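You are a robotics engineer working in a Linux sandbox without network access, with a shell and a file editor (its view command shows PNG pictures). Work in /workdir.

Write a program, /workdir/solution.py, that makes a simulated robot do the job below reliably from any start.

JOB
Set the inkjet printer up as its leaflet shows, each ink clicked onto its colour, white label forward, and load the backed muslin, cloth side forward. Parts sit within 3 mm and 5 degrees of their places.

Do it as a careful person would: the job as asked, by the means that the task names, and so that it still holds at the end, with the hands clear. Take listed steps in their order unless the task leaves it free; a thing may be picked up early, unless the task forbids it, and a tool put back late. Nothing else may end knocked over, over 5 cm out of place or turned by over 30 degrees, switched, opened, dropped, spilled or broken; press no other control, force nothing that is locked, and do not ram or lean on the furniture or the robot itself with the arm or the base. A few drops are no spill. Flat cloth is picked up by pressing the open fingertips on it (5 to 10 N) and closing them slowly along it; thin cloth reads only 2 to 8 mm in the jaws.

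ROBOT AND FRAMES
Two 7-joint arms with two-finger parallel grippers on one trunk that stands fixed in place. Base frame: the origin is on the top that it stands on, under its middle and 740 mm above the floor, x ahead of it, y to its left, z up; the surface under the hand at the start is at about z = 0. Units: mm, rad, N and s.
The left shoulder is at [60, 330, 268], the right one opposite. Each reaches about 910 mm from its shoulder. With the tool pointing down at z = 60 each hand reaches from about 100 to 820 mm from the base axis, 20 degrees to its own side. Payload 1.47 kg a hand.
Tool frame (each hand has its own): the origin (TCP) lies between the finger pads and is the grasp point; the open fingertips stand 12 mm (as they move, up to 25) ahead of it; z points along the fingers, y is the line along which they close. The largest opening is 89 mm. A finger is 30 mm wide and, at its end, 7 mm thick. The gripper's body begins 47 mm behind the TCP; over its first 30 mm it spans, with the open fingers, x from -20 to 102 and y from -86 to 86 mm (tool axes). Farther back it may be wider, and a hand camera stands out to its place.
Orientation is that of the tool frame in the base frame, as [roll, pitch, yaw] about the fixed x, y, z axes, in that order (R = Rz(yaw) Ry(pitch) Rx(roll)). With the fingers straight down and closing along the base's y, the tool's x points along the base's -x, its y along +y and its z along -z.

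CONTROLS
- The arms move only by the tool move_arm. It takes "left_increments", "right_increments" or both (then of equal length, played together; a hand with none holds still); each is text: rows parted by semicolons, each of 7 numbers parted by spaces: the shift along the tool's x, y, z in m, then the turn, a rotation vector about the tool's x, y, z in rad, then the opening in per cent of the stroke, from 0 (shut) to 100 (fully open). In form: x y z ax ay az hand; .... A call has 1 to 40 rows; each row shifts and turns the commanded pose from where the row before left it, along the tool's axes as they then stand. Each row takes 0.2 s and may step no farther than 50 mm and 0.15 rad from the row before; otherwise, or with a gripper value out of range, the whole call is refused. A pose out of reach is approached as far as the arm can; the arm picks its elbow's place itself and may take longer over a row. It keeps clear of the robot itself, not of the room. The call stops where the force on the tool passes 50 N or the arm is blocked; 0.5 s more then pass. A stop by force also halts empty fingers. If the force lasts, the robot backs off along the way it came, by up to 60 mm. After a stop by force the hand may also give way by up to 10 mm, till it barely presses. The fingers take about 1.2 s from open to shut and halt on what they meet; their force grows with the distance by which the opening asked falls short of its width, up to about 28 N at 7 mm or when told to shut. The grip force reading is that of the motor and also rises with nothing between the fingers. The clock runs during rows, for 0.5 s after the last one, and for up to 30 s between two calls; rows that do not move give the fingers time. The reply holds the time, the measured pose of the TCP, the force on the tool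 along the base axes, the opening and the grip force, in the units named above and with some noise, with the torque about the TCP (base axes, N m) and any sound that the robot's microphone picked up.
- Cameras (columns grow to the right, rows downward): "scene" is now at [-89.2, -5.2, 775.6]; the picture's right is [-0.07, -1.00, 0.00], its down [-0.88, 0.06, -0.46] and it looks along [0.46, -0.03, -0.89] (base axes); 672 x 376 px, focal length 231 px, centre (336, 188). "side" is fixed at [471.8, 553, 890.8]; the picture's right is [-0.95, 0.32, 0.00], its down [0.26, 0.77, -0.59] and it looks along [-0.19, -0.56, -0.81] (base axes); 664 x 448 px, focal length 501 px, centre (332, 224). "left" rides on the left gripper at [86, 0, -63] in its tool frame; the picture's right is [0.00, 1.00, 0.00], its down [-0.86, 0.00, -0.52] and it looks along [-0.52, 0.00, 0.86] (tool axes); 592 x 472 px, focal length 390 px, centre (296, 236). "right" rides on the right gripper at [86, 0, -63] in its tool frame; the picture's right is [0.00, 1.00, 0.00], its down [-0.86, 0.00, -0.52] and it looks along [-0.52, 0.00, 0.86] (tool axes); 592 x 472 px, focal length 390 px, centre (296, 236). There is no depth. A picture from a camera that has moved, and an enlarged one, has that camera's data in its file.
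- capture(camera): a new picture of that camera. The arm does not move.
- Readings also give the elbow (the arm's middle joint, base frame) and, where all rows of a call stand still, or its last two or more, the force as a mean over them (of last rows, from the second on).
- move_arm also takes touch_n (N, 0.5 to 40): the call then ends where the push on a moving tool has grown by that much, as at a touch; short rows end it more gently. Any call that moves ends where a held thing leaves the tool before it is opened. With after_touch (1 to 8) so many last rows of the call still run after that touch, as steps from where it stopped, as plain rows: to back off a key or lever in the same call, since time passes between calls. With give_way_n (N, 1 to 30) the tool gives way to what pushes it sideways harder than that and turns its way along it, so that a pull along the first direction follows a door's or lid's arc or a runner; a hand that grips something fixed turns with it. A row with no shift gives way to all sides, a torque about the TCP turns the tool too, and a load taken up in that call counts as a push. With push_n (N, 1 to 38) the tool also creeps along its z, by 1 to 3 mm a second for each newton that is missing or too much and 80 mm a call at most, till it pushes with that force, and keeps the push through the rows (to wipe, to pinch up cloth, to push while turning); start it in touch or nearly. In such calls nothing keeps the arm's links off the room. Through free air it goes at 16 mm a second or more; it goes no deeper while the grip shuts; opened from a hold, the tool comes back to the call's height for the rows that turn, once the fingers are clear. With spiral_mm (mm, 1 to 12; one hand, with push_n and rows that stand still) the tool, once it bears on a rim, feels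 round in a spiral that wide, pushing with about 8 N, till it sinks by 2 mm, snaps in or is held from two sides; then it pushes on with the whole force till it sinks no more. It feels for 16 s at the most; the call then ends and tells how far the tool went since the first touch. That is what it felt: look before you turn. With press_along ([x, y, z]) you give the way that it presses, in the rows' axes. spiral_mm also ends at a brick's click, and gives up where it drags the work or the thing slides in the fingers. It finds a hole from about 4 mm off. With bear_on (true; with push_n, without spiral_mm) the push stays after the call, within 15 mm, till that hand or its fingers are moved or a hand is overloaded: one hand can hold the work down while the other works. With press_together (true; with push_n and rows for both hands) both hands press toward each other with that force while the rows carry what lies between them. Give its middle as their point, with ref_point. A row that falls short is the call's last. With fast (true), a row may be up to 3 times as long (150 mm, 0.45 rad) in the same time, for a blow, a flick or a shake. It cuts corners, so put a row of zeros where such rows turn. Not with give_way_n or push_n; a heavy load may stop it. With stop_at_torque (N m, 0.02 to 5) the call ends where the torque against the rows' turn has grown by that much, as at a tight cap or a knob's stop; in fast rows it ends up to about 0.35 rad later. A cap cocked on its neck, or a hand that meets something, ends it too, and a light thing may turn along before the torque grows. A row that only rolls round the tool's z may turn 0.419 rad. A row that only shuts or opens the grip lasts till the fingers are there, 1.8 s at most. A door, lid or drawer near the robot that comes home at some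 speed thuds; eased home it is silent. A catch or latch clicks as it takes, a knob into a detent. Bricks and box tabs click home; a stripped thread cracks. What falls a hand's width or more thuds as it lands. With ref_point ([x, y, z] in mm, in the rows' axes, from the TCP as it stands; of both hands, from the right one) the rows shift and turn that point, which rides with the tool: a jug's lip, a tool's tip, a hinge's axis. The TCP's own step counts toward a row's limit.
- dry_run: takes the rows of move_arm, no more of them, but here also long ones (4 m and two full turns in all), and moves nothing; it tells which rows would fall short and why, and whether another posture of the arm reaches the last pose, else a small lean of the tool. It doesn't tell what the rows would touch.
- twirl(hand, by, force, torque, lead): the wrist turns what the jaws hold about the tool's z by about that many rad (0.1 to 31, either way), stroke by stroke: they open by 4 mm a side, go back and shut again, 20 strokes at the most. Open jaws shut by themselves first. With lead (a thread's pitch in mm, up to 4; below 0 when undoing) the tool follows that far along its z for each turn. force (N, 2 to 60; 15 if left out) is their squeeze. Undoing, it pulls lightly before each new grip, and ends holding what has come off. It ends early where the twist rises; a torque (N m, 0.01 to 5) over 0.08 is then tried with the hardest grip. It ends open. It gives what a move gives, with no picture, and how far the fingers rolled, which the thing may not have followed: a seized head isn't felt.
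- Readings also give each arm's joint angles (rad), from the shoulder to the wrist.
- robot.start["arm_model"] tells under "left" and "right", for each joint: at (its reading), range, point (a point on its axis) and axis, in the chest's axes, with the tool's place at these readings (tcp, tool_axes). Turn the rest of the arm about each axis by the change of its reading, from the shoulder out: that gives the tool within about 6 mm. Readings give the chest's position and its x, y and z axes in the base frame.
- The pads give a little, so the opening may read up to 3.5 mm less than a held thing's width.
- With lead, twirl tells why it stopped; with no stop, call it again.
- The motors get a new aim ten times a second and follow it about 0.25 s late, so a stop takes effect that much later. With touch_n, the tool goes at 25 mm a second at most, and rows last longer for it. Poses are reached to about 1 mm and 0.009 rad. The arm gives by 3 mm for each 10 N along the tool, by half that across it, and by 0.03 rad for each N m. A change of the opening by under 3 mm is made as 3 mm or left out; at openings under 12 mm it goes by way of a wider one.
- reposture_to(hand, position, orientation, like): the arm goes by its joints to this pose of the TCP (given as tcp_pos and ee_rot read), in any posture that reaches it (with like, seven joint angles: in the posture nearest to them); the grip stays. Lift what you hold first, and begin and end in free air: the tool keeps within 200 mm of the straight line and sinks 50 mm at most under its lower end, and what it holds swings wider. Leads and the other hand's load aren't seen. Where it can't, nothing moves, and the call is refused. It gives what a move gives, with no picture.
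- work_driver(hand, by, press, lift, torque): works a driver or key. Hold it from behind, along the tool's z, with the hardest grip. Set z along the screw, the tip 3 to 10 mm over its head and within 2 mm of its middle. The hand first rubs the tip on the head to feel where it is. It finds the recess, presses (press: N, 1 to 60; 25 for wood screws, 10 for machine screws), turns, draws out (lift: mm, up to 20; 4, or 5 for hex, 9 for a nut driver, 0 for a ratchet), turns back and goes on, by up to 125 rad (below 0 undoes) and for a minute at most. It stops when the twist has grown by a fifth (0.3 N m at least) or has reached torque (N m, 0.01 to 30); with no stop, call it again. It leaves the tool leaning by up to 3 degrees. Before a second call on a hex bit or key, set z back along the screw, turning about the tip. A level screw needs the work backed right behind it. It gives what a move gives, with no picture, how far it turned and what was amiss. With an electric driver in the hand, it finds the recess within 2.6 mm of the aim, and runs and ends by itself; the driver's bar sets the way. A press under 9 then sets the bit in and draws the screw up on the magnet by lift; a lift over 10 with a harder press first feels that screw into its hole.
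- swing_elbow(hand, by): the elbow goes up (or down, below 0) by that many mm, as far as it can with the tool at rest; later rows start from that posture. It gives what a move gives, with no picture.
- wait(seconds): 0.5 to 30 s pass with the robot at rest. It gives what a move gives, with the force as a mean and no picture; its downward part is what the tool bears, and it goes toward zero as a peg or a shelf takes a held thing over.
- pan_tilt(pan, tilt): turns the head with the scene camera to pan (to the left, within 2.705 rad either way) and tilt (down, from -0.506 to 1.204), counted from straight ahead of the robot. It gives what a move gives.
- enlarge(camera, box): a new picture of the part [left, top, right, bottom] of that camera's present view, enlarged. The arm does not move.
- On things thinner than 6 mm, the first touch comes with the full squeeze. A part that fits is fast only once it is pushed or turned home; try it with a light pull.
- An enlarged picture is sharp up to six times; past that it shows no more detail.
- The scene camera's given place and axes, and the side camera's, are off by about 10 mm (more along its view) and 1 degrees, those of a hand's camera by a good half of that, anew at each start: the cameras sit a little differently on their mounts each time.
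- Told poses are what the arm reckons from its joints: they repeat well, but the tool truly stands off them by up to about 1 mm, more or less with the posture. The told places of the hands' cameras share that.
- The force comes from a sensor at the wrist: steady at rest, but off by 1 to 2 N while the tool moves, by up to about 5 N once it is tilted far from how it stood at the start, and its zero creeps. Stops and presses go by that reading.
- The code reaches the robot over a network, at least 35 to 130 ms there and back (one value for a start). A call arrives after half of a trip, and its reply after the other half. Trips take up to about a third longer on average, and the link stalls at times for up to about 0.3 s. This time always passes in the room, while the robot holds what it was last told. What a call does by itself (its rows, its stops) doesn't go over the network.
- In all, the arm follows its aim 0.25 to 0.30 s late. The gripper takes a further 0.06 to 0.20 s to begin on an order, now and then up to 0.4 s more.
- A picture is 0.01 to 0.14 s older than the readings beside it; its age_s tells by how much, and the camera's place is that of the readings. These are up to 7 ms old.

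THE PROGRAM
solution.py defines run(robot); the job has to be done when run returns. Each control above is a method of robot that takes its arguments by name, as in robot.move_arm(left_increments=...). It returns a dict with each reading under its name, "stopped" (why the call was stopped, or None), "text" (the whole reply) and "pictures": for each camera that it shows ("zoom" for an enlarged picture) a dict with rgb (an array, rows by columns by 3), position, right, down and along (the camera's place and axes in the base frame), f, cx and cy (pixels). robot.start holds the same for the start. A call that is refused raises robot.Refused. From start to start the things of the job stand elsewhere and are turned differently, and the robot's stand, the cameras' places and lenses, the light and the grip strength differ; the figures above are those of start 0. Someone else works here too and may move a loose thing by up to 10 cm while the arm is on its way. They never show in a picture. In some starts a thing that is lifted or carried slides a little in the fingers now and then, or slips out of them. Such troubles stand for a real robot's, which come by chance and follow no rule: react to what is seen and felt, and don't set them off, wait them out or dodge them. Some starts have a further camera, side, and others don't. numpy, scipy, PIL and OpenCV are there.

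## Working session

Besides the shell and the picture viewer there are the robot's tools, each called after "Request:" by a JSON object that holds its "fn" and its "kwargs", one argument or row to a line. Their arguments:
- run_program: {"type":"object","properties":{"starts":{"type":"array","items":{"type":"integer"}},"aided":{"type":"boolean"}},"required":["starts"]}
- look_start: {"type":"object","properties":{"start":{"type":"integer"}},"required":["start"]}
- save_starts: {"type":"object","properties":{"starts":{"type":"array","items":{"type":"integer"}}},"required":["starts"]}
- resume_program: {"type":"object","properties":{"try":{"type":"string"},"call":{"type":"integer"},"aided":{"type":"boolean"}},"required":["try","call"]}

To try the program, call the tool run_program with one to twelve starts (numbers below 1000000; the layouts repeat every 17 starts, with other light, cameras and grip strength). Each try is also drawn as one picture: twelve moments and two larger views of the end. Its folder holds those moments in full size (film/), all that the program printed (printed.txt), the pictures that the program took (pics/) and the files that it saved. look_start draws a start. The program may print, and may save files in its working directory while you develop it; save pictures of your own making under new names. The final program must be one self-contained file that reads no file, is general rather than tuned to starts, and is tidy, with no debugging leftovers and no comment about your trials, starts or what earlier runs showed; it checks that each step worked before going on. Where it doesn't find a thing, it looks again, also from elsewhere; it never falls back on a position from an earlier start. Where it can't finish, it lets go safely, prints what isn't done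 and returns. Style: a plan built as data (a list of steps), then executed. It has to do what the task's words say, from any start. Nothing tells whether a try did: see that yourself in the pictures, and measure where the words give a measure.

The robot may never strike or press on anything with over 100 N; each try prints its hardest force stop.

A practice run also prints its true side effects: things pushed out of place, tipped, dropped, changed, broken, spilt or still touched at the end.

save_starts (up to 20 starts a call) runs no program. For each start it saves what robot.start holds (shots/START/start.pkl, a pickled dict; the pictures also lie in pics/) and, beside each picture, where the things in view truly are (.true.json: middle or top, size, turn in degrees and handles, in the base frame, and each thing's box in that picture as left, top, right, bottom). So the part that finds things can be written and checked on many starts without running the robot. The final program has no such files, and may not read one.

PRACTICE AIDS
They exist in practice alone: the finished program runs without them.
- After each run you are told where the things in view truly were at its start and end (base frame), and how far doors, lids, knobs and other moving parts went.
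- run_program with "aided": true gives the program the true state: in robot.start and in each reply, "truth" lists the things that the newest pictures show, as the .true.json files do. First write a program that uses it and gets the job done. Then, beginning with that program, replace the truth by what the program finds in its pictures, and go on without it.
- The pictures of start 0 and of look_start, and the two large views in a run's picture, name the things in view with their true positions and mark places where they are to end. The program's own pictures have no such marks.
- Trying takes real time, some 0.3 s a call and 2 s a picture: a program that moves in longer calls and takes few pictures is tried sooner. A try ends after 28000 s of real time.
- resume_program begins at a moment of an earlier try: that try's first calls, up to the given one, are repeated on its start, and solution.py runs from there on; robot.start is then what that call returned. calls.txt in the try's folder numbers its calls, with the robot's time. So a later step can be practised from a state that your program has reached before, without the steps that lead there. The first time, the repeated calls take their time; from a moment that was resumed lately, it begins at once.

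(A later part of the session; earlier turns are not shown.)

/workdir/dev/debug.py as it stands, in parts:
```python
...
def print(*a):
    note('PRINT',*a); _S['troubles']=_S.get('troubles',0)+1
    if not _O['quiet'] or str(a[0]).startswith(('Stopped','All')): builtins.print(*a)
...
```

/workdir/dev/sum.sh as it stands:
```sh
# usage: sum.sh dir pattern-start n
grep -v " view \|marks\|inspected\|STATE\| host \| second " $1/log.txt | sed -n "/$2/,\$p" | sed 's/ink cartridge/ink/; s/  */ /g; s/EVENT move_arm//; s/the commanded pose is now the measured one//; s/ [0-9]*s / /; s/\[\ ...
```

Request:
{"fn": "run_program", "kwargs": {
  "starts": [17,24,35,37,39,47,48,50,51,58,52,62],
  "aided": true
}}

```text
start 17: the program ran to its end; ended at 2068 s after 1412 calls; force stops 0; side effects: none; picture: runs/037_start17/film.png
truly, at the start (base frame, mm): inkjet printer middle [305.0, -24.0, 48.0], turned 2.0 degrees; feed roller middle [436.0, -333.0, 22.0], turned -95.0 degrees; waste ink pad middle [154.0, -418.0, 22.0], turned -153.0 degrees; print head middle [371.0, -287.0, 17.0], turned -95.0 degrees; printer cover middle [282.0, 264.0, 16.0], turned -91.0 degrees; sheet support middle [445.0, 261.0, 59.0], turned -91.0 degrees; backed muslin sheet middle [397.0, 262.0, 80.0], turned -91.0 degrees; black ink cartridge middle [306.0, -252.0, 26.0], turned -95.0 degrees; grey ink cartridge middle [239.0, -246.0, 26.0], turned -95.0 degrees; blue ink cartridge middle [291.0, -282.0, 13.0], turned 62.0 degrees; pink ink cartridge middle [254.0, -473.0, 7.0], turned -66.0 degrees; yellow ink cartridge middle [294.0, -391.0, 26.0], turned -95.0 degrees; red ink cartridge middle [222.0, -373.0, 13.0], turned 95.0 degrees; green t-shirt middle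 [326.0, -612.0, 32.0], its own corners (two of the hem, then the upper outer ends) [[331.0, -691.0, 1.0], [322.0, -619.0, 1.0], [424.0, -562.0, 1.0], [249.0, -667.0, 1.0]], the middle of its top edge [348.0, -528.0, 5.0], 20% lying open; printer cover board middle [340.0, 263.0, 17.0], turned -91.0 degrees; printer leaflet middle [605.0, -342.0, 133.0], turned -90.0 degrees
truly, at the end (base frame, mm): inkjet printer middle [305.0, -24.0, 48.0], turned 2.0 degrees; feed roller middle [307.0, -2.0, 66.0], turned 2.0 degrees; waste ink pad middle [379.0, -57.0, 56.0], turned 2.0 degrees; print head middle [272.0, -61.0, 48.0], turned 2.0 degrees; printer cover middle [282.0, 264.0, 16.0], turned -91.0 degrees; sheet support middle [445.0, 261.0, 59.0], turned -91.0 degrees; backed muslin sheet middle [397.0, 262.0, 80.0], turned -91.0 degrees; black ink cartridge middle [227.0, -63.0, 62.0], turned 2.0 degrees; grey ink cartridge middle [245.0, -62.0, 63.0], turned 2.0 degrees; blue ink cartridge middle [352.0, -406.0, 26.0], turned 59.0 degrees; pink ink cartridge middle [254.0, -473.0, 7.0], turned -66.0 degrees; yellow ink cartridge middle [284.0, -72.0, 66.0], turned -88.0 degrees; red ink cartridge middle [222.0, -373.0, 13.0], turned 173.0 degrees; printer cover board middle [340.0, 263.0, 17.0], turned -91.0 degrees
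dev limit

start 24: the program ran to its end; ended at 2401 s after 1639 calls; force stops 0; side effects: none; picture: runs/037_start24/film.png
truly, at the start (base frame, mm): inkjet printer middle [311.0, 148.0, 48.0], turned -174.0 degrees; feed roller middle [460.0, -130.0, 22.0], turned -90.0 degrees; waste ink pad middle [202.0, -295.0, 22.0], turned -94.0 degrees; print head middle [390.0, -90.0, 17.0], turned -90.0 degrees; printer cover middle [285.0, 453.0, 16.0], turned -82.0 degrees; sheet support middle [446.0, 475.0, 59.0], turned -82.0 degrees; backed muslin sheet middle [399.0, 469.0, 80.0], turned -82.0 degrees; black ink cartridge middle [338.0, -67.0, 13.0], turned -9.0 degrees; grey ink cartridge middle [77.0, -183.0, 7.0], turned -35.0 degrees; blue ink cartridge middle [323.0, -130.0, 26.0], turned -90.0 degrees; pink ink cartridge middle [293.0, -170.0, 13.0], turned 30.0 degrees; yellow ink cartridge middle [365.0, -222.0, 13.0], turned 0.0 degrees; red ink cartridge middle [88.0, -54.0, 7.0], turned 130.0 degrees; ink tank board middle [355.0, -130.0, 15.0], turned -90.0 degrees; printer leaflet middle [609.0, -150.0, 133.0], turned -91.0 degrees; printer cover board middle [342.0, 461.0, 17.0], turned -82.0 degrees
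truly, at the end (base frame, mm): inkjet printer middle [311.0, 148.0, 48.0], turned -174.0 degrees; feed roller middle [313.0, 127.0, 66.0], turned -174.0 degrees; waste ink pad middle [236.0, 177.0, 56.0], turned 6.0 degrees; print head middle [343.0, 188.0, 48.0], turned -175.0 degrees; printer cover middle [285.0, 453.0, 16.0], turned -82.0 degrees; sheet support middle [446.0, 475.0, 59.0], turned -82.0 degrees; backed muslin sheet middle [399.0, 469.0, 80.0], turned -82.0 degrees; black ink cartridge middle [387.0, 192.0, 62.0], turned -175.0 degrees; grey ink cartridge middle [369.0, 190.0, 62.0], turned -175.0 degrees; blue ink cartridge middle [351.0, 188.0, 62.0], turned -174.0 degrees; pink ink cartridge middle [334.0, 187.0, 62.0], turned -175.0 degrees; yellow ink cartridge middle [316.0, 185.0, 62.0], turned -175.0 degrees; red ink cartridge middle [275.0, 183.0, 54.0], turned 5.0 degrees; green t-shirt middle [326.0, -412.0, 32.0], its own corners (two of the hem, then the upper outer ends) [[330.0, -491.0, 1.0], [322.0, -419.0, 1.0], [424.0, -363.0, 1.0], [249.0, -467.0, 1.0]], the middle of its top edge [348.0, -328.0, 5.0], 20% lying open
dev limit

start 35: the program ran to its end; ended at 1860 s after 1272 calls; force stops 0; side effects: none; picture: runs/037_start35/film.png
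truly, at the start (base frame, mm): inkjet printer middle [280.0, 166.0, 48.0], turned -90.0 degrees; feed roller middle [444.0, -126.0, 22.0], turned -89.0 degrees; waste ink pad middle [247.0, -130.0, 28.0], turned -8.0 degrees; print head middle [374.0, -88.0, 17.0], turned -89.0 degrees; printer cover middle [277.0, 470.0, 16.0], turned -90.0 degrees; sheet support middle [440.0, 470.0, 59.0], turned -90.0 degrees; backed muslin sheet middle [392.0, 470.0, 80.0], turned -90.0 degrees; black ink cartridge middle [306.0, -59.0, 26.0], turned -89.0 degrees; grey ink cartridge middle [170.0, -52.0, 7.0], turned -56.0 degrees; blue ink cartridge middle [308.0, -129.0, 26.0], turned -89.0 degrees; pink ink cartridge middle [121.0, -213.0, 7.0], turned 129.0 degrees; yellow ink cartridge middle [351.0, -209.0, 13.0], turned 19.0 degrees; red ink cartridge middle [239.0, -198.0, 13.0], turned 87.0 degrees; ink tank board middle [340.0, -129.0, 15.0], turned -89.0 degrees; printer cover board middle [335.0, 470.0, 17.0], turned -90.0 degrees; printer leaflet middle [615.0, -152.0, 133.0], turned -90.0 degrees
truly, at the end (base frame, mm): inkjet printer middle [280.0, 166.0, 48.0], turned -90.0 degrees; feed roller middle [302.0, 166.0, 66.0], turned -90.0 degrees; waste ink pad middle [243.0, 94.0, 56.0], turned -90.0 degrees; print head middle [244.0, 201.0, 48.0], turned -90.0 degrees; printer cover middle [315.0, 364.0, 59.0], turned 180.0 degrees; sheet support middle [364.0, 166.0, 121.0], turned 90.0 degrees; backed muslin sheet middle [346.0, 165.0, 124.0], turned -90.0 degrees; black ink cartridge middle [244.0, 246.0, 62.0], turned -90.0 degrees; grey ink cartridge middle [244.0, 228.0, 62.0], turned -90.0 degrees; blue ink cartridge middle [244.0, 210.0, 62.0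], turned -90.0 degrees; pink ink cartridge middle [244.0, 192.0, 62.0], turned -90.0 degrees; yellow ink cartridge middle [244.0, 173.0, 62.0], turned -90.0 degrees; red ink cartridge middle [243.0, 156.0, 62.0], turned -90.0 degrees; green t-shirt middle [326.0, -412.0, 32.0], its own corners (two of the hem, then the upper outer ends) [[331.0, -491.0, 1.0], [322.0, -419.0, 1.0], [424.0, -362.0, 1.0], [249.0, -467.0, 1.0]], the middle of its top edge [348.0, -328.0, 5.0], 20% lying open; printer cover board middle [335.0, 470.0, 17.0], turned -90.0 degrees
All steps are done.

start 37: the program ran to its end; ended at 1865 s after 1291 calls; force stops 1, the hardest at 50 N; side effects: none; picture: runs/037_start37/film.png
truly, at the start (base frame, mm): inkjet printer middle [298.0, 161.0, 48.0], turned -91.0 degrees; feed roller middle [440.0, -130.0, 22.0], turned -90.0 degrees; waste ink pad middle [370.0, -200.0, 28.0], turned -90.0 degrees; print head middle [370.0, -90.0, 17.0], turned -90.0 degrees; printer cover middle [277.0, 470.0, 16.0], turned -90.0 degrees; sheet support middle [440.0, 470.0, 59.0], turned -90.0 degrees; backed muslin sheet middle [392.0, 470.0, 80.0], turned -90.0 degrees; black ink cartridge middle [303.0, -60.0, 26.0], turned -90.0 degrees; grey ink cartridge middle [102.0, -52.0, 7.0], turned 92.0 degrees; blue ink cartridge middle [307.0, -177.0, 13.0], turned -9.0 degrees; pink ink cartridge middle [254.0, -140.0, 13.0], turned 9.0 degrees; yellow ink cartridge middle [171.0, -232.0, 7.0], turned -129.0 degrees; red ink cartridge middle [234.0, -70.0, 13.0], turned 96.0 degrees; printer leaflet middle [599.0, -85.0, 133.0], turned -87.0 degrees; ink tank board middle [335.0, -130.0, 15.0], turned -90.0 degrees; printer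 cover board middle [335.0, 470.0, 17.0], turned -90.0 degrees
truly, at the end (base frame, mm): inkjet printer middle [298.0, 161.0, 48.0], turned -91.0 degrees; feed roller middle [320.0, 160.0, 66.0], turned -91.0 degrees; waste ink pad middle [261.0, 89.0, 56.0], turned -91.0 degrees; print head middle [263.0, 196.0, 48.0], turned -91.0 degrees; printer cover middle [277.0, 470.0, 16.0], turned -90.0 degrees; sheet support middle [440.0, 470.0, 59.0], turned -90.0 degrees; backed muslin sheet middle [392.0, 470.0, 80.0], turned -90.0 degrees; black ink cartridge middle [263.0, 241.0, 62.0], turned -91.0 degrees; grey ink cartridge middle [263.0, 223.0, 62.0], turned -91.0 degrees; blue ink cartridge middle [263.0, 205.0, 62.0], turned -91.0 degrees; pink ink cartridge middle [262.0, 187.0, 62.0], turned -91.0 degrees; yellow ink cartridge middle [262.0, 169.0, 62.0], turned -91.0 degrees; red ink cartridge middle [262.0, 151.0, 62.0], turned -91.0 degrees; green t-shirt middle [326.0, -412.0, 32.0], its own corners (two of the hem, then the upper outer ends) [[331.0, -491.0, 1.0], [322.0, -419.0, 1.0], [424.0, -362.0, 1.0], [249.0, -467.0, 1.0]], the middle of its top edge [348.0, -328.0, 5.0], 20% lying open
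dev limit

start 39: the program ran to its end; ended at 991 s after 671 calls; force stops 0; side effects: none; picture: runs/037_start39/film.png
truly, at the start (base frame, mm): inkjet printer middle [307.0, 48.0, 48.0], turned -14.0 degrees; feed roller middle [440.0, -230.0, 22.0], turned -90.0 degrees; waste ink pad middle [232.0, -322.0, 28.0], turned -109.0 degrees; print head middle [370.0, -190.0, 17.0], turned -90.0 degrees; printer cover middle [276.0, 368.0, 16.0], turned -96.0 degrees; sheet support middle [438.0, 352.0, 59.0], turned -96.0 degrees; backed muslin sheet middle [391.0, 356.0, 80.0], turned -96.0 degrees; black ink cartridge middle [269.0, -176.0, 13.0], turned -58.0 degrees; grey ink cartridge middle [213.0, -237.0, 26.0], turned -9.0 degrees; blue ink cartridge middle [292.0, -260.0, 13.0], turned 88.0 degrees; pink ink cartridge middle [246.0, -256.0, 13.0], turned -10.0 degrees; yellow ink cartridge middle [328.0, -321.0, 13.0], turned 88.0 degrees; red ink cartridge middle [64.0, -224.0, 7.0], turned -87.0 degrees; printer leaflet middle [609.0, -188.0, 133.0], turned -92.0 degrees; ink tank board middle [335.0, -230.0, 15.0], turned -90.0 degrees; printer cover board middle [333.0, 362.0, 17.0], turned -96.0 degrees
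truly, at the end (base frame, mm): inkjet printer middle [307.0, 48.0, 48.0], turned -14.0 degrees; feed roller middle [395.0, -118.0, 17.0], turned 164.0 degrees; waste ink pad middle [230.0, -322.0, 28.0], turned -109.0 degrees; print head middle [381.0, -220.0, 17.0], turned -149.0 degrees; printer cover middle [276.0, 368.0, 16.0], turned -96.0 degrees; sheet support middle [438.0, 352.0, 59.0], turned -96.0 degrees; backed muslin sheet middle [391.0, 356.0, 80.0], turned -96.0 degrees; black ink cartridge middle [268.0, -176.0, 13.0], turned -3.0 degrees; grey ink cartridge middle [211.0, -237.0, 26.0], turned -9.0 degrees; blue ink cartridge middle [290.0, -260.0, 13.0], turned 99.0 degrees; pink ink cartridge middle [244.0, -256.0, 13.0], turned 52.0 degrees; yellow ink cartridge middle [326.0, -321.0, 13.0], turned 98.0 degrees; red ink cartridge middle [64.0, -224.0, 7.0], turned -87.0 degrees; green t-shirt middle [326.0, -512.0, 32.0], its own corners (two of the hem, then the upper outer ends) [[331.0, -591.0, 1.0], [322.0, -519.0, 1.0], [424.0, -462.0, 1.0], [249.0, -567.0, 1.0]], the middle of its top edge [348.0, -428.0, 5.0], 20% lying open; printer cover board middle [333.0, 362.0, 17.0], turned -96.0 degrees
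Stopped: the feed roller could not be put in its seat

start 47: the program ran to its end; ended at 2616 s after 1903 calls; force stops 0; side effects: none; picture: runs/037_start47/film.png
truly, at the start (base frame, mm): inkjet printer middle [285.0, -74.0, 48.0], turned -86.0 degrees; feed roller middle [440.0, -380.0, 22.0], turned -90.0 degrees; waste ink pad middle [315.0, -443.0, 28.0], turned -62.0 degrees; print head middle [370.0, -340.0, 17.0], turned -90.0 degrees; printer cover middle [277.0, 220.0, 16.0], turned -90.0 degrees; sheet support middle [440.0, 220.0, 59.0], turned -90.0 degrees; backed muslin sheet middle [392.0, 220.0, 80.0], turned -90.0 degrees; black ink cartridge middle [275.0, -311.0, 13.0], turned 59.0 degrees; grey ink cartridge middle [224.0, -416.0, 13.0], turned 9.0 degrees; blue ink cartridge middle [309.0, -368.0, 13.0], turned 61.0 degrees; pink ink cartridge middle [124.0, -546.0, 7.0], turned -67.0 degrees; yellow ink cartridge middle [90.0, -472.0, 7.0], turned 60.0 degrees; red ink cartridge middle [275.0, -556.0, 7.0], turned -168.0 degrees; printer cover board middle [335.0, 220.0, 17.0], turned -90.0 degrees; printer leaflet middle [592.0, -349.0, 133.0], turned -90.0 degrees; green t-shirt middle [326.0, -662.0, 32.0], its own corners (two of the hem, then the upper outer ends) [[331.0, -741.0, 1.0], [322.0, -669.0, 1.0], [424.0, -612.0, 1.0], [249.0, -717.0, 1.0]], the middle of its top edge [348.0, -578.0, 5.0], 20% lying open
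truly, at the end (base frame, mm): inkjet printer middle [285.0, -74.0, 48.0], turned -86.0 degrees; feed roller middle [307.0, -72.0, 66.0], turned -85.0 degrees; waste ink pad middle [254.0, -148.0, 56.0], turned 95.0 degrees; print head middle [246.0, -42.0, 48.0], turned -85.0 degrees; printer cover middle [268.0, -76.0, 100.0], turned -86.0 degrees; sheet support middle [368.0, -67.0, 121.0], turned -86.0 degrees; backed muslin sheet middle [425.0, -100.0, 54.0], turned -86.0 degrees; black ink cartridge middle [242.0, 2.0, 62.0], turned -85.0 degrees; grey ink cartridge middle [244.0, -16.0, 62.0], turned -85.0 degrees; blue ink cartridge middle [245.0, -33.0, 62.0], turned -86.0 degrees; pink ink cartridge middle [246.0, -51.0, 62.0], turned -85.0 degrees; yellow ink cartridge middle [248.0, -69.0, 62.0], turned -86.0 degrees; red ink cartridge middle [249.0, -87.0, 62.0], turned -85.0 degrees; green t-shirt middle [326.0, -662.0, 32.0], its own corners (two of the hem, then the upper outer ends) [[331.0, -741.0, 1.0], [322.0, -669.0, 1.0], [424.0, -612.0, 1.0], [249.0, -717.0, 1.0]], the middle of its top edge [348.0, -578.0, 5.0], 20% lying open; ink tank board middle [335.0, -380.0, 15.0], turned -90.0 degrees
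Stopped: the muslin sheet could not be put in its seat

start 48: the program ran to its end; ended at 2007 s after 1173 calls; force stops 0; side effects: none; picture: runs/037_start48/film.png
truly, at the start (base frame, mm): inkjet printer middle [269.0, -14.0, 48.0], turned 159.0 degrees; feed roller middle [443.0, -324.0, 22.0], turned -91.0 degrees; waste ink pad middle [372.0, -393.0, 28.0], turned -91.0 degrees; print head middle [374.0, -283.0, 17.0], turned -91.0 degrees; printer cover middle [277.0, 270.0, 16.0], turned -90.0 degrees; sheet support middle [440.0, 270.0, 59.0], turned -90.0 degrees; backed muslin sheet middle [392.0, 270.0, 80.0], turned -90.0 degrees; black ink cartridge middle [308.0, -251.0, 26.0], turned -91.0 degrees; grey ink cartridge middle [155.0, -411.0, 7.0], turned -176.0 degrees; blue ink cartridge middle [307.0, -289.0, 13.0], turned 79.0 degrees; pink ink cartridge middle [234.0, -345.0, 13.0], turned 63.0 degrees; yellow ink cartridge middle [242.0, -267.0, 13.0], turned 98.0 degrees; red ink cartridge middle [263.0, -521.0, 7.0], turned 107.0 degrees; printer leaflet middle [620.0, -349.0, 133.0], turned -90.0 degrees; ink tank board middle [338.0, -322.0, 15.0], turned -91.0 degrees; green t-shirt middle [326.0, -612.0, 32.0], its own corners (two of the hem, then the upper outer ends) [[331.0, -691.0, 1.0], [322.0, -619.0, 1.0], [424.0, -562.0, 1.0], [249.0, -667.0, 1.0]], the middle of its top edge [348.0, -528.0, 5.0], 20% lying open
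truly, at the end (base frame, mm): inkjet printer middle [269.0, -14.0, 48.0], turned 159.0 degrees; feed roller middle [261.0, -35.0, 66.0], turned 159.0 degrees; waste ink pad middle [216.0, 46.0, 56.0], turned 159.0 degrees; print head middle [338.0, -40.0, 97.0], turned 170.0 degrees; printer cover middle [277.0, 270.0, 16.0], turned -90.0 degrees; sheet support middle [440.0, 270.0, 59.0], turned -90.0 degrees; backed muslin sheet middle [392.0, 270.0, 80.0], turned -90.0 degrees; black ink cartridge middle [308.0, -251.0, 26.0], turned -91.0 degrees; grey ink cartridge middle [155.0, -411.0, 7.0], turned -176.0 degrees; blue ink cartridge middle [307.0, -289.0, 13.0], turned 135.0 degrees; pink ink cartridge middle [234.0, -345.0, 13.0], turned 116.0 degrees; yellow ink cartridge middle [242.0, -267.0, 13.0], turned 162.0 degrees; red ink cartridge middle [263.0, -521.0, 7.0], turned 107.0 degrees; green t-shirt middle [326.0, -612.0, 32.0], its own corners (two of the hem, then the upper outer ends) [[331.0, -691.0, 1.0], [322.0, -619.0, 1.0], [424.0, -562.0, 1.0], [249.0, -667.0, 1.0]], the middle of its top edge [348.0, -528.0, 5.0], 20% lying open; ink tank board middle [339.0, -322.0, 15.0], turned -91.0 degrees
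Stopped: the print head could not be put in its seat

start 50: the program ran to its end; ended at 2204 s after 1272 calls; force stops 0; side effects: none; picture: runs/037_start50/film.png
truly, at the start (base frame, mm): inkjet printer middle [341.0, -30.0, 48.0], turned -84.0 degrees; feed roller middle [440.0, -330.0, 22.0], turned -90.0 degrees; waste ink pad middle [370.0, -400.0, 28.0], turned -90.0 degrees; print head middle [370.0, -290.0, 17.0], turned -90.0 degrees; printer cover middle [277.0, 270.0, 16.0], turned -90.0 degrees; sheet support middle [440.0, 270.0, 59.0], turned -90.0 degrees; backed muslin sheet middle [392.0, 270.0, 80.0], turned -90.0 degrees; black ink cartridge middle [292.0, -273.0, 13.0], turned 58.0 degrees; grey ink cartridge middle [139.0, -413.0, 7.0], turned 98.0 degrees; blue ink cartridge middle [303.0, -330.0, 26.0], turned -90.0 degrees; pink ink cartridge middle [155.0, -245.0, 20.0], turned 171.0 degrees; yellow ink cartridge middle [281.0, -487.0, 7.0], turned -1.0 degrees; red ink cartridge middle [225.0, -392.0, 13.0], turned -24.0 degrees; ink tank board middle [335.0, -330.0, 15.0], turned -90.0 degrees; printer leaflet middle [618.0, -331.0, 133.0], turned -91.0 degrees; green t-shirt middle [326.0, -612.0, 32.0], its own corners (two of the hem, then the upper outer ends) [[331.0, -691.0, 1.0], [322.0, -619.0, 1.0], [424.0, -562.0, 1.0], [249.0, -667.0, 1.0]], the middle of its top edge [348.0, -528.0, 5.0], 20% lying open
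truly, at the end (base frame, mm): inkjet printer middle [341.0, -30.0, 48.0], turned -84.0 degrees; feed roller middle [398.0, -87.0, 105.0], turned -85.0 degrees; waste ink pad middle [370.0, -400.0, 28.0], turned -90.0 degrees; print head middle [370.0, -290.0, 17.0], turned -90.0 degrees; printer cover middle [277.0, 270.0, 16.0], turned -90.0 degrees; sheet support middle [440.0, 270.0, 59.0], turned -90.0 degrees; backed muslin sheet middle [392.0, 270.0, 80.0], turned -90.0 degrees; black ink cartridge middle [292.0, -273.0, 13.0], turned 110.0 degrees; grey ink cartridge middle [139.0, -413.0, 7.0], turned 98.0 degrees; blue ink cartridge middle [303.0, -330.0, 26.0], turned -90.0 degrees; pink ink cartridge middle [155.0, -245.0, 20.0], turned 171.0 degrees; yellow ink cartridge middle [281.0, -487.0, 7.0], turned -1.0 degrees; red ink cartridge middle [225.0, -392.0, 13.0], turned 111.0 degrees; green t-shirt middle [326.0, -612.0, 32.0], its own corners (two of the hem, then the upper outer ends) [[331.0, -691.0, 1.0], [322.0, -619.0, 1.0], [424.0, -562.0, 1.0], [249.0, -667.0, 1.0]], the middle of its top edge [348.0, -528.0, 5.0], 20% lying open; ink tank board middle [335.0, -330.0, 15.0], turned -90.0 degrees
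Stopped: the feed roller could not be put in its seat

start 51: the program ran to its end; ended at 3043 s after 2201 calls; force stops 0; side effects: none; picture: runs/037_start51/film.png
truly, at the start (base frame, mm): inkjet printer middle [305.0, -24.0, 48.0], turned 2.0 degrees; feed roller middle [436.0, -333.0, 22.0], turned -95.0 degrees; waste ink pad middle [154.0, -418.0, 22.0], turned -153.0 degrees; print head middle [371.0, -287.0, 17.0], turned -95.0 degrees; printer cover middle [282.0, 264.0, 16.0], turned -91.0 degrees; sheet support middle [445.0, 261.0, 59.0], turned -91.0 degrees; backed muslin sheet middle [397.0, 262.0, 80.0], turned -91.0 degrees; black ink cartridge middle [306.0, -252.0, 26.0], turned -95.0 degrees; grey ink cartridge middle [239.0, -246.0, 26.0], turned -95.0 degrees; blue ink cartridge middle [291.0, -282.0, 13.0], turned 62.0 degrees; pink ink cartridge middle [254.0, -473.0, 7.0], turned -66.0 degrees; yellow ink cartridge middle [294.0, -391.0, 26.0], turned -95.0 degrees; red ink cartridge middle [222.0, -373.0, 13.0], turned 95.0 degrees; green t-shirt middle [326.0, -612.0, 32.0], its own corners (two of the hem, then the upper outer ends) [[331.0, -691.0, 1.0], [322.0, -619.0, 1.0], [424.0, -562.0, 1.0], [249.0, -667.0, 1.0]], the middle of its top edge [348.0, -528.0, 5.0], 20% lying open; printer cover board middle [340.0, 263.0, 17.0], turned -91.0 degrees
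truly, at the end (base frame, mm): inkjet printer middle [305.0, -24.0, 48.0], turned 2.0 degrees; feed roller middle [304.0, -2.0, 66.0], turned 2.0 degrees; waste ink pad middle [379.0, -58.0, 56.0], turned -178.0 degrees; print head middle [272.0, -61.0, 48.0], turned 2.0 degrees; printer cover middle [320.0, 22.0, 105.0], turned -17.0 degrees; sheet support middle [297.0, -7.0, 109.0], turned -180.0 degrees; backed muslin sheet middle [399.0, 259.0, 80.0], turned -92.0 degrees; black ink cartridge middle [227.0, -63.0, 62.0], turned 2.0 degrees; grey ink cartridge middle [245.0, -62.0, 62.0], turned 2.0 degrees; blue ink cartridge middle [263.0, -61.0, 62.0], turned 2.0 degrees; pink ink cartridge middle [281.0, -61.0, 62.0], turned 2.0 degrees; yellow ink cartridge middle [299.0, -60.0, 62.0], turned 2.0 degrees; red ink cartridge middle [317.0, -60.0, 62.0], turned 2.0 degrees; green t-shirt middle [326.0, -612.0, 32.0], its own corners (two of the hem, then the upper outer ends) [[331.0, -691.0, 1.0], [322.0, -619.0, 1.0], [424.0, -562.0, 1.0], [249.0, -667.0, 1.0]], the middle of its top edge [348.0, -528.0, 5.0], 20% lying open; ink tank board middle [332.0, -324.0, 15.0], turned -95.0 degrees
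Stopped: the sheet support could not be put in its seat

start 58: the program ran to its end; ended at 3150 s after 2357 calls; force stops 0; side effects: none; picture: runs/037_start58/film.png
truly, at the start (base frame, mm): inkjet printer middle [311.0, 148.0, 48.0], turned -174.0 degrees; feed roller middle [460.0, -130.0, 22.0], turned -90.0 degrees; waste ink pad middle [202.0, -295.0, 22.0], turned -94.0 degrees; print head middle [390.0, -90.0, 17.0], turned -90.0 degrees; printer cover middle [284.0, 453.0, 16.0], turned -82.0 degrees; sheet support middle [446.0, 475.0, 59.0], turned -82.0 degrees; backed muslin sheet middle [399.0, 469.0, 80.0], turned -82.0 degrees; black ink cartridge middle [338.0, -67.0, 13.0], turned -9.0 degrees; grey ink cartridge middle [77.0, -183.0, 7.0], turned -35.0 degrees; blue ink cartridge middle [323.0, -130.0, 26.0], turned -90.0 degrees; pink ink cartridge middle [293.0, -170.0, 13.0], turned 30.0 degrees; yellow ink cartridge middle [365.0, -222.0, 13.0], turned 0.0 degrees; red ink cartridge middle [88.0, -54.0, 7.0], turned 130.0 degrees; ink tank board middle [355.0, -130.0, 15.0], turned -90.0 degrees; printer leaflet middle [609.0, -149.0, 133.0], turned -91.0 degrees; printer cover board middle [342.0, 461.0, 17.0], turned -82.0 degrees
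truly, at the end (base frame, mm): inkjet printer middle [311.0, 148.0, 48.0], turned -174.0 degrees; feed roller middle [313.0, 126.0, 66.0], turned -174.0 degrees; waste ink pad middle [236.0, 177.0, 56.0], turned 5.0 degrees; print head middle [342.0, 187.0, 48.0], turned -174.0 degrees; printer cover middle [309.0, 166.0, 100.0], turned -174.0 degrees; sheet support middle [320.0, 64.0, 121.0], turned -174.0 degrees; backed muslin sheet middle [492.0, 421.0, 16.0], turned -90.0 degrees; black ink cartridge middle [387.0, 191.0, 62.0], turned -175.0 degrees; grey ink cartridge middle [369.0, 190.0, 62.0], turned -174.0 degrees; blue ink cartridge middle [351.0, 188.0, 62.0], turned -175.0 degrees; yellow ink cartridge middle [315.0, 184.0, 62.0], turned -174.0 degrees; red ink cartridge middle [297.0, 183.0, 62.0], turned -175.0 degrees; green t-shirt middle [326.0, -412.0, 32.0], its own corners (two of the hem, then the upper outer ends) [[331.0, -491.0, 1.0], [322.0, -419.0, 1.0], [424.0, -362.0, 1.0], [249.0, -467.0, 1.0]], the middle of its top edge [348.0, -328.0, 5.0], 20% lying open; printer cover board middle [343.0, 461.0, 17.0], turned -82.0 degrees
Stopped: the muslin sheet could not be put in its seat

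start 52: the program ran to its end; ended at 1652 s after 1008 calls; force stops 0; side effects: none; picture: runs/037_start52/film.png
truly, at the start (base frame, mm): inkjet printer middle [280.0, 166.0, 48.0], turned -90.0 degrees; feed roller middle [444.0, -126.0, 22.0], turned -89.0 degrees; waste ink pad middle [247.0, -130.0, 28.0], turned -8.0 degrees; print head middle [374.0, -88.0, 17.0], turned -89.0 degrees; printer cover middle [277.0, 470.0, 16.0], turned -90.0 degrees; sheet support middle [440.0, 470.0, 59.0], turned -90.0 degrees; backed muslin sheet middle [392.0, 470.0, 80.0], turned -90.0 degrees; black ink cartridge middle [306.0, -59.0, 26.0], turned -89.0 degrees; grey ink cartridge middle [170.0, -52.0, 7.0], turned -56.0 degrees; blue ink cartridge middle [308.0, -129.0, 26.0], turned -89.0 degrees; pink ink cartridge middle [120.0, -213.0, 7.0], turned 128.0 degrees; yellow ink cartridge middle [350.0, -209.0, 13.0], turned 19.0 degrees; red ink cartridge middle [239.0, -198.0, 13.0], turned 87.0 degrees; ink tank board middle [340.0, -129.0, 15.0], turned -89.0 degrees; printer leaflet middle [615.0, -152.0, 133.0], turned -90.0 degrees; printer cover board middle [335.0, 470.0, 17.0], turned -90.0 degrees
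truly, at the end (base frame, mm): inkjet printer middle [280.0, 166.0, 48.0], turned -90.0 degrees; feed roller middle [302.0, 166.0, 66.0], turned -90.0 degrees; waste ink pad middle [247.0, -130.0, 28.0], turned -8.0 degrees; print head middle [375.0, -88.0, 17.0], turned -89.0 degrees; printer cover middle [277.0, 470.0, 16.0], turned -90.0 degrees; sheet support middle [440.0, 470.0, 59.0], turned -90.0 degrees; backed muslin sheet middle [392.0, 470.0, 80.0], turned -90.0 degrees; black ink cartridge middle [307.0, -59.0, 26.0], turned -89.0 degrees; grey ink cartridge middle [170.0, -52.0, 7.0], turned -56.0 degrees; blue ink cartridge middle [308.0, -129.0, 26.0], turned -89.0 degrees; pink ink cartridge middle [120.0, -213.0, 7.0], turned 128.0 degrees; yellow ink cartridge middle [351.0, -209.0, 13.0], turned 10.0 degrees; red ink cartridge middle [240.0, -197.0, 13.0], turned 56.0 degrees; green t-shirt middle [326.0, -412.0, 32.0], its own corners (two of the hem, then the upper outer ends) [[330.0, -491.0, 1.0], [322.0, -419.0, 1.0], [424.0, -363.0, 1.0], [249.0, -467.0, 1.0]], the middle of its top edge [348.0, -328.0, 5.0], 20% lying open; printer cover board middle [335.0, 470.0, 17.0], turned -90.0 degrees
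Stopped: the feed roller could not be put in its seat

start 62: the program ran to its end; ended at 2075 s after 1265 calls; force stops 0; side effects: none; picture: runs/037_start62/film.png
truly, at the start (base frame, mm): inkjet printer middle [225.0, 28.0, 48.0], turned -93.0 degrees; feed roller middle [390.0, -280.0, 22.0], turned -90.0 degrees; waste ink pad middle [255.0, -432.0, 22.0], turned 173.0 degrees; print head middle [320.0, -240.0, 17.0], turned -90.0 degrees; printer cover middle [227.0, 320.0, 16.0], turned -90.0 degrees; sheet support middle [390.0, 320.0, 59.0], turned -90.0 degrees; backed muslin sheet middle [342.0, 320.0, 80.0], turned -90.0 degrees; black ink cartridge middle [216.0, -203.0, 13.0], turned -51.0 degrees; grey ink cartridge middle [239.0, -346.0, 13.0], turned 121.0 degrees; blue ink cartridge middle [238.0, -257.0, 13.0], turned 84.0 degrees; pink ink cartridge middle [108.0, -456.0, 7.0], turned 111.0 degrees; yellow ink cartridge middle [196.0, -461.0, 7.0], turned 96.0 degrees; red ink cartridge middle [194.0, -333.0, 13.0], turned 10.0 degrees; printer leaflet middle [559.0, -251.0, 133.0], turned -92.0 degrees; ink tank board middle [285.0, -280.0, 15.0], turned -90.0 degrees; printer cover board middle [285.0, 320.0, 17.0], turned -90.0 degrees
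truly, at the end (base frame, mm): inkjet printer middle [225.0, 28.0, 48.0], turned -93.0 degrees; feed roller middle [247.0, 27.0, 66.0], turned -93.0 degrees; waste ink pad middle [185.0, -42.0, 56.0], turned 86.0 degrees; print head middle [220.0, -42.0, 96.0], turned -100.0 degrees; printer cover middle [227.0, 320.0, 16.0], turned -90.0 degrees; sheet support middle [390.0, 320.0, 59.0], turned -90.0 degrees; backed muslin sheet middle [342.0, 320.0, 80.0], turned -90.0 degrees; black ink cartridge middle [214.0, -203.0, 13.0], turned -132.0 degrees; grey ink cartridge middle [237.0, -346.0, 13.0], turned -174.0 degrees; blue ink cartridge middle [236.0, -256.0, 13.0], turned 140.0 degrees; pink ink cartridge middle [108.0, -456.0, 7.0], turned 111.0 degrees; yellow ink cartridge middle [196.0, -461.0, 7.0], turned 96.0 degrees; red ink cartridge middle [193.0, -333.0, 13.0], turned -21.0 degrees; green t-shirt middle [276.0, -562.0, 32.0], its own corners (two of the hem, then the upper outer ends) [[281.0, -641.0, 1.0], [272.0, -569.0, 1.0], [374.0, -513.0, 1.0], [199.0, -617.0, 1.0]], the middle of its top edge [298.0, -478.0, 5.0], 20% lying open; printer cover board middle [285.0, 320.0, 17.0], turned -90.0 degrees
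Stopped: the print head could not be put in its seat
```

```bash
cd /workdir; for s in 17 24 35 37 39 47 48 50 51 58 52 62; do echo "== $s $(tail -1 runs/037_start$s/log.txt | cut -d' ' -f3-)"; grep "PRINT\|DROP\|CRASH" runs/037_start$s/log.txt | grep -v "on purpose\|Stopped\|Not done" | sed 's/ [0-9]*s / /; s/PRINT [a-z ]*: //; s/ ~.*//; s/the //g' | awk '{k=$0; sub(/^[0-9]* /,"",k); if(k==p){n++} else {if(n>0) printf " x%d",n+1; printf "%s%s",(NR>1?"; ":""),$0; n=0}; p=k} END{if(n>0) printf " x%d",n+1; print ""}' | cut -c1-620; done
```

```text
== 17 END cpu 183.33 MB 331
665 ink cartridge slipped out of fingers; 782 something is in way of blue ink x12
== 24 END cpu 209.16 MB 332
456 ink cartridge slipped out of fingers x3; 1084 pink ink does not go into its seat; 1133 ink cartridge slipped out of fingers x3; 1541 no grip fits ink cartridge where it lies x6
== 35 END cpu 149.01 MB 326
932 fingers missed ink cartridge; 1136 DROP cover (314.4,316.3,195.0|180/4); 1271 PRINT All steps are done.
== 37 END cpu 191.37 MB 330
375 DROP print head (346.2,56.6,151.1|-90/0); 1093 no grip fits cover where it lies x12
== 39 END cpu 129.94 MB 330
203 DROP feed roller (401.3,-92.3,171.0|128/0)
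== 47 END cpu 173.82 MB 329
267 DROP waste pad (293.4,-198.4,161.0|-117/0); 1339 DROP muslin sheet (369.1,-48.0,357.9|-86/0); 1563 muslin sheet was not found x3
== 48 END cpu 507.67 MB 468
299 DROP print head (343.7,-45.0,176.5|175/1); 603 print head was not found x3
== 50 END cpu 814.85 MB 502
205 DROP feed roller (399.9,-85.3,135.8|-86/0); 557 feed roller was not found x3
== 51 END cpu 194.71 MB 329
202 feed roller slipped out of fingers; 328 waste pad slipped out of fingers; 423 DROP print head (358.1,-258.3,118.7|-76/0); 893 ink cartridge slipped out of fingers; 1199 DROP cover (320.1,21.7,189.4|-17/0); 1433 sheet support does not go into its seat x2; 1971 sheet support was not found x2
== 58 END cpu 222.52 MB 329
459 DROP ink cartridge (365.7,126.8,146.2|-157/0); 505 ink cartridge slipped out of fingers x3; 1666 DROP muslin sheet (417.9,421.2,167.8|-93/0); 1897 muslin sheet was not found x3
== 52 END cpu 709.39 MB 509
195 DROP feed roller (437.1,-63.1,108.2|-89/0); 536 feed roller was not found x2
== 62 END cpu 532.16 MB 467
363 DROP print head (240.4,-49.0,191.4|-92/1); 639 print head was not found; 799 spot was not free; 974 fingers missed print head; 1252 print head was not found
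```

```bash
cd /workdir && for s in 24 58; do for n in $(grep "slipped" runs/037_start$s/log.txt | cut -d' ' -f1); do awk -v n=$n '$1<=n' runs/037_start$s/log.txt | grep " plan " | tail -1 | cut -d' ' -f4- | cut -c1-100; awk -v n=$n '$1>=n-1 && $1<=n' runs/037_start$s/moves.txt | sed 's/ q\[[^]]*\]//; s/\] \[[^]]*\] F\[[^]]*\]/]/; s/the commanded.*//; s/\[[-0-9. ]*\] g/g/; s/(.*hand)//' | cut -c1-130; done; done; sh dev/sum.sh runs/037_start37 "^10[5-9][0-9] " 12 130
```

```text
plan_regrasp right 4.72 (345.4,-64.6,36.5|23/150) (325.3,-66.7,33.8|150/120) 
455 move r 5r [-34.6 -0.2 -60.8] g0 -> [345.0, -65.2, 106.8] gap41.9
456 repo r [325.7 -67. 103.5] -> [320.6, -73.9, 95.4] gap13.1 stopped : the held thing left the tool; the comm
plan_seating left 0.00 (364.2,-69.9,62.9|-60/180) (388.2,190.7,109.9|96/180) 
571 move l 5r [ -0.3 -0.2 -70. ] g0 -> [364.3, -70.2, 133.5] gap14.4
572 move l 2r [ 0.3 0.1 -40.5] g0 -> [363.7, -70.5, 173.6] gap0.0 stopped in row 2 : the held thing left the tool;
plan_regrasp right 7.56 (296.8,-172.7,35.4|-40/165) (368.5,-53.0,35.4|30/165) 
802 move r 5r [-18. 0.1 -67.6] g0 -> [296.8, -173.0, 105.8] gap40.0
803 repo r [369.1 -52.6 105.5] -> [322.4, -138.2, 113.9] gap14.4 stopped : the held thing left the tool; the comm
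plan_regrasp right 9.57 (331.4,-108.0,40.7|120/150) (347.7,-122.3,35.5|150/120) 
1132 move r 5r [-35.2 0. -60.5] g0 -> [331.1, -108.5, 110.6] gap14.4
1133 repo r [ 348. -122.5 106. ] -> [310.2, -155.7, 81.9] gap0.0 stopped : the held thing left the tool; the comm
plan_regrasp right 11.44 (93.1,-60.9,30.5|-50/150) (280.3,-111.7,33.8|150/120) 
1400 move r 2r [-19.6 0.3 -34.8] g0 -> [92.7, -60.6, 139.3] gap41.9
1401 repo r [ 279.4 -111.2 104. ] -> [237.2, -75.1, 128.3] gap6.4 stopped : the held thing left the tool; the comm
plan_seating right 0.02 (335.6,-159.4,62.9|119/180) (298.0,181.9,109.9|96/180) 
1513 move r 5r [ 0.5 -0.2 -70. ] g0 -> [335.0, -159.8, 134.1] gap14.4
1514 repo r [297.9 182.4 220.2] -> [330.0, 111.3, 208.9] gap0.0 stopped : the held thing left the tool; the comm
plan_regrasp left 7.37 (316.2,204.2,85.3|-90/175) (260.0,-70.0,32.3|-150/180) 
504 move l 5r [ -6.4 0.2 -69.7] g0 -> [315.2, 203.1, 155.6] gap40.0
505 repo l [259.4 -70.4 142.4] -> [321.4, 104.1, 161.0] gap10.0 stopped : the held thing left the tool; the comma
plan_regrasp right 4.72 (344.9,-62.8,36.5|23/150) (325.3,-66.7,33.8|150/120) 
737 move r 5r [-34.8 -0.2 -60.7] g0 -> [345.1, -62.9, 107.4] gap42.0
738 repo r [325.9 -67. 104.6] -> [324.4, -72.6, 96.7] gap7.2 stopped : the held thing left the tool; the comm
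plan_seating right 0.02 (365.6,-70.1,62.9|30/180) (368.8,191.3,109.9|-84/180) 
962 move r 5r [ 0. 0.6 -70. ] g0 -> [365.5, -70.6, 133.8] gap14.4
963 move r 2r [ -0.4 0.5 -40.2] g0 -> [365.4, -70.8, 173.7] gap0.0 stopped in row 2 : the held thing left the tool;
1054 hold ink (261.6,149.9,85.2|-91/1) 0.60 o126 [-0.0 0.1 0.6|-0.4 -0.0 -0.0] ~red in[-0.36 -0.06 0.19]
1059 insert (0, 0) 1.89 [-0.4 0.4 12.9|0.1 0.2 0.2]
1064 insert (-1, 0) 2.09 [-1.0 0.3 13.1|0.1 0.0 0.3]
1069 insert (1, 0) 1.39 [-0.0 0.3 12.4|0.2 0.1 -0.3]
1070 wedge -3.31 [-3.2, -7.6, 19.8] None
1080 top 7.27 [0.0, 0.3, -0.2]
1081  stopped in row 32 (right hand): the force on the tool changed by as much as was asked; the commanded pose now lies on the ro
1081 push -0.03 [0.0, -0.5, 1.1]
1083 top -0.13 [-0.4, -0.2, 0.0]
1093 advance red ink [0.85 0.28 0.24] 0.36 3.54 0.37
1093 advance cover None 310.00 -85.00 0.72
1093 PRINT cover: no grip fits the cover where it lies
```

```bash
cd /workdir && grep "cover" runs/037_start37/log.txt | sed -n '1,5p' | cut -c1-130; grep "spotted" runs/037_start37/log.txt | head -7 | cut -c1-90; echo 39; sh dev/sum.sh runs/037_start39 "DROP" 200 120 | grep -v " stand " | head -14; echo 52; grep -v " stand \|STATE\|host" runs/037_start52/log.txt | sed -n '/DROP/,$p' | grep -i "roller\|plan\|insert" | sed 's/ [0-9]*s / /; s/feed roller//' | cut -c1-110 | head -24
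```

```text
166 268s view cover (277.2,470.1,15.5|-90/0) 0.87 o28 ~printe[ 0.25 0.09 -0.5 ]
169 271s view cover (276.3,470.3,15.5|-90/0) 0.80 o29 ~printe[-0.68 0.34 -0.5 ]
169 271s inspected cover (276.3,470.3,15.5|-90/0) 0.80 ~printe[-0.68 0.34 -0.5 ]
1093 1574s STATE cover
1093 1574s advance cover None 310.00 -85.00 0.72
73 114s spotted (393.4,469.2,82.4|-90/2) 0.87
73 114s spotted (438.7,-130.5,22.0|-90/0) 0.68
73 114s spotted (369.0,-90.6,17.0|90/0) 0.68
73 114s spotted (368.8,-200.4,28.0|90/0) 0.89
73 114s spotted (276.4,469.7,15.5|-90/0) 0.84
73 114s spotted (101.2,-52.4,7.0|87/90) 0.82
73 114s spotted (170.2,-231.8,7.0|177/90) 0.82
39
203 DROP feed roller (401.3,-92.3,171.0|128/0) ~feed r[-0.67 0.66 0.01]
206 PRINT feed roller: the feed roller was dropped on purpose
230 spotted feed roller (394.9,-117.0,15.9|-16/1) 0.75 ~feed r[-0.07 0.95 -1.05]
236 advance feed roller None 204.96 -49.31 178.17
238 plan plan_regrasp right 2.32 (370.0,-171.6,42.5|90/180) (395.6,-211.0,42.5|30/180) 
242 hover print head (370.0,-190.3,17.0|-90/0) 0.78 o36 right [-0. -0. -1.] ~print [ 2.03 -0.28 0.05]
254 hold print head (380.4,-219.9,87.5|-150/0) 0.71 o37 [0.0 0.1 0.1|-0.0 0.1 0.0] ~print [-0.59 0.08 0.5 ]
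260 down print head (379.6,-219.6,17.5|-150/0) 0.48 ~print [-0.39 0.37 0.46]
270 advance feed roller None 204.96 -49.31 178.17
272 plan plan_regrasp right 2.29 (395.2,-210.2,43.0|30/180) (398.0,-220.0,42.5|-0/180) 
276 hover print head (379.8,-219.5,17.6|-150/0) 0.91 o40 right [-0.01 0. -1. ] ~print [-0.24 0.53 0.56]
288 hold print head (380.4,-220.0,88.1|-180/0) 0.69 o41 [-0.1 0.1 0.6|0.0 -0.5 -0.0] ~print [-0.6 0.05 1.08]
294 down print head (380.0,-220.1,18.7|180/0) 1.64 ~print [-0.05 -0.13 0.67]
304 advance feed roller None 204.96 -49.31 178.17
52
195 DROP  (437.1,-63.1,108.2|-89/0) ~feed r[ 0.09 0.94 -0.84]
198 PRINT : the feed roller was dropped on purpose
221 spotted  (274.0,161.6,103.9|94/0) 0.53 ~inkjet[-5.99 -4.4 55.85]
226 view  (268.4,161.4,100.9|-86/0) 0.37 o34 ~inkjet[-11.55 -4.61 52.86]
229 view  (269.1,204.3,101.1|96/0) 0.29 o35 ~inkjet[-10.92 38.28 53.13]
232 view  (275.2,121.6,102.8|96/0) 0.28 o36 ~inkjet[ -4.83 -44.44 54.82]
232 spotted  (445.7,-67.1,14.0|-93/0) 0.51 ~feed r[ 3.65 -2.15 -6. ]
237 view  (443.8,-66.9,14.0|87/0) 0.40 o37 ~feed r[ 1.75 -1.93 -6. ]
240 view  (445.6,-66.0,14.0|-93/0) 0.41 o38 ~feed r[ 3.56 -0.99 -6. ]
243 view  (445.6,-66.8,15.3|-93/2) 0.50 o39 ~feed r[ 3.64 -1.77 -4.74]
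286 spotted  (345.3,-0.7,12.6|-179/0) 0.45 ~black [ 39.35 58.28 -13.43]
289 view  (303.4,-0.9,8.0|1/0) 0.44 o40 ~black [ -2.64 58.07 -18. ]
292 view  (303.1,-1.1,8.0|1/0) 0.41 o41 ~black [ -2.88 57.94 -18. ]
295 view  (302.7,-1.0,8.0|1/0) 0.43 o42 ~black [ -3.3 57.95 -18. ]
295 spotted  (477.8,464.5,8.0|-90/0) 0.43 ~sheet [ 37.8 -5.54 -51. ]
300 view  (476.7,464.0,8.0|90/0) 0.37 o43 ~sheet [ 36.68 -6.02 -51. ]
303 view  (477.9,464.7,8.0|90/0) 0.38 o44 ~sheet [ 37.92 -5.28 -51. ]
306 view  (477.8,465.0,8.0|90/0) 0.38 o45 ~sheet [ 37.79 -4.97 -51. ]
345 spotted  (277.6,166.4,53.8|-91/0) 0.51 ~inkjet[-2.38 0.44 5.85]
350 view  (276.7,165.6,53.1|-92/0) 0.44 o46 ~inkjet[-3.35 -0.43 5.13]
353 view  (276.2,165.8,52.4|-92/0) 0.42 o47 ~inkjet[-3.81 -0.2 4.39]
356 view  (276.6,125.3,53.8|90/0) 0.39 o48 ~inkjet[ -3.42 -40.68 5.81]
356 spotted  (200.3,-579.3,17.3|180/0) 0.44 ~green [-125.73 -167.33 -14.75]
362 view  (243.5,-578.3,13.2|179/1) 0.34 o49 ~green [ -82.49 -166.28 -18.79]
```

```bash
cd /workdir && ls runs/037_start48/film | tr '\n' ' '; ls runs/037_start48/pics | sed -n '1,12p' | tr '\n' ' '; python3 - <<'E'
from PIL import Image
print(Image.open('/workdir/runs/037_start48/film.png').size)
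import glob
for f in sorted(glob.glob('/workdir/runs/037_start48/film/*.png'))[-3:]: print(f,Image.open(f).size)
E
grep -i "support" runs/037_start37/log.txt | head; grep -c . runs/037_start37/log.txt; sed -n '/^169 /,/advance feed/p' runs/037_start37/log.txt | cut -c1-110 | head -20
```

```text
00_0s.png 01_35s.png 02_90s.png 03_186s.png 04_294s.png 05_408s.png 06_638s.png 07_927s.png 08_1167s.png 09_1384s.png 10_1727s.png 11_2007s.png 000_left.json 000_left.png 000_right.json 000_right.png 000_scene.json 000_scene.png 000_side.json 000_side.png 010_left.json 010_left.png 013_left.json 013_left.png (1280, 1000)
/workdir/runs/037_start48/film/09_1384s.png (640, 400)
/workdir/runs/037_start48/film/10_1727s.png (640, 400)
/workdir/runs/037_start48/film/11_2007s.png (640, 400)
210 315s spotted sheet support (450.3,457.6,58.5|-90/0) 0.54 ~sheet [ 10.29 -12.4 -0.5 ]
215 323s view sheet support (449.8,452.6,58.5|-94/0) 0.13 o30 ~sheet [ 9.81 -17.42 -0.5 ]
218 328s view sheet support (448.7,454.0,58.5|-91/0) 0.20 o31 ~sheet [ 8.74 -16.01 -0.5 ]
221 333s view sheet support (450.0,457.2,58.5|-92/0) 0.19 o32 ~sheet [ 9.99 -12.81 -0.5 ]
464
169 271s view cover (276.3,470.3,15.5|-90/0) 0.80 o29 ~printe[-0.68 0.34 -0.5 ]
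169 271s inspected cover (276.3,470.3,15.5|-90/0) 0.80 ~printe[-0.68 0.34 -0.5 ]
210 315s spotted sheet support (450.3,457.6,58.5|-90/0) 0.54 ~sheet [ 10.29 -12.4 -0.5 ]
215 323s view sheet support (449.8,452.6,58.5|-94/0) 0.13 o30 ~sheet [ 9.81 -17.42 -0.5 ]
218 328s view sheet support (448.7,454.0,58.5|-91/0) 0.20 o31 ~sheet [ 8.74 -16.01 -0.5 ]
221 333s view sheet support (450.0,457.2,58.5|-92/0) 0.19 o32 ~sheet [ 9.99 -12.81 -0.5 ]
265 381s view muslin sheet (393.3,471.5,82.4|-90/0) 0.76 o33 ~backed[1.27 1.51 2.35]
268 386s view muslin sheet (392.0,470.5,81.5|-91/1) 0.85 o34 ~backed[-0.03 0.46 1.55]
268 386s marks [ 0.54 -0.54]
268 386s inspected muslin sheet (392.0,470.5,81.5|-91/1) 0.85 ~backed[-0.03 0.46 1.55]
268 386s STATE feed roller
268 386s advance feed roller None 313.43 -44.02 1.18
```

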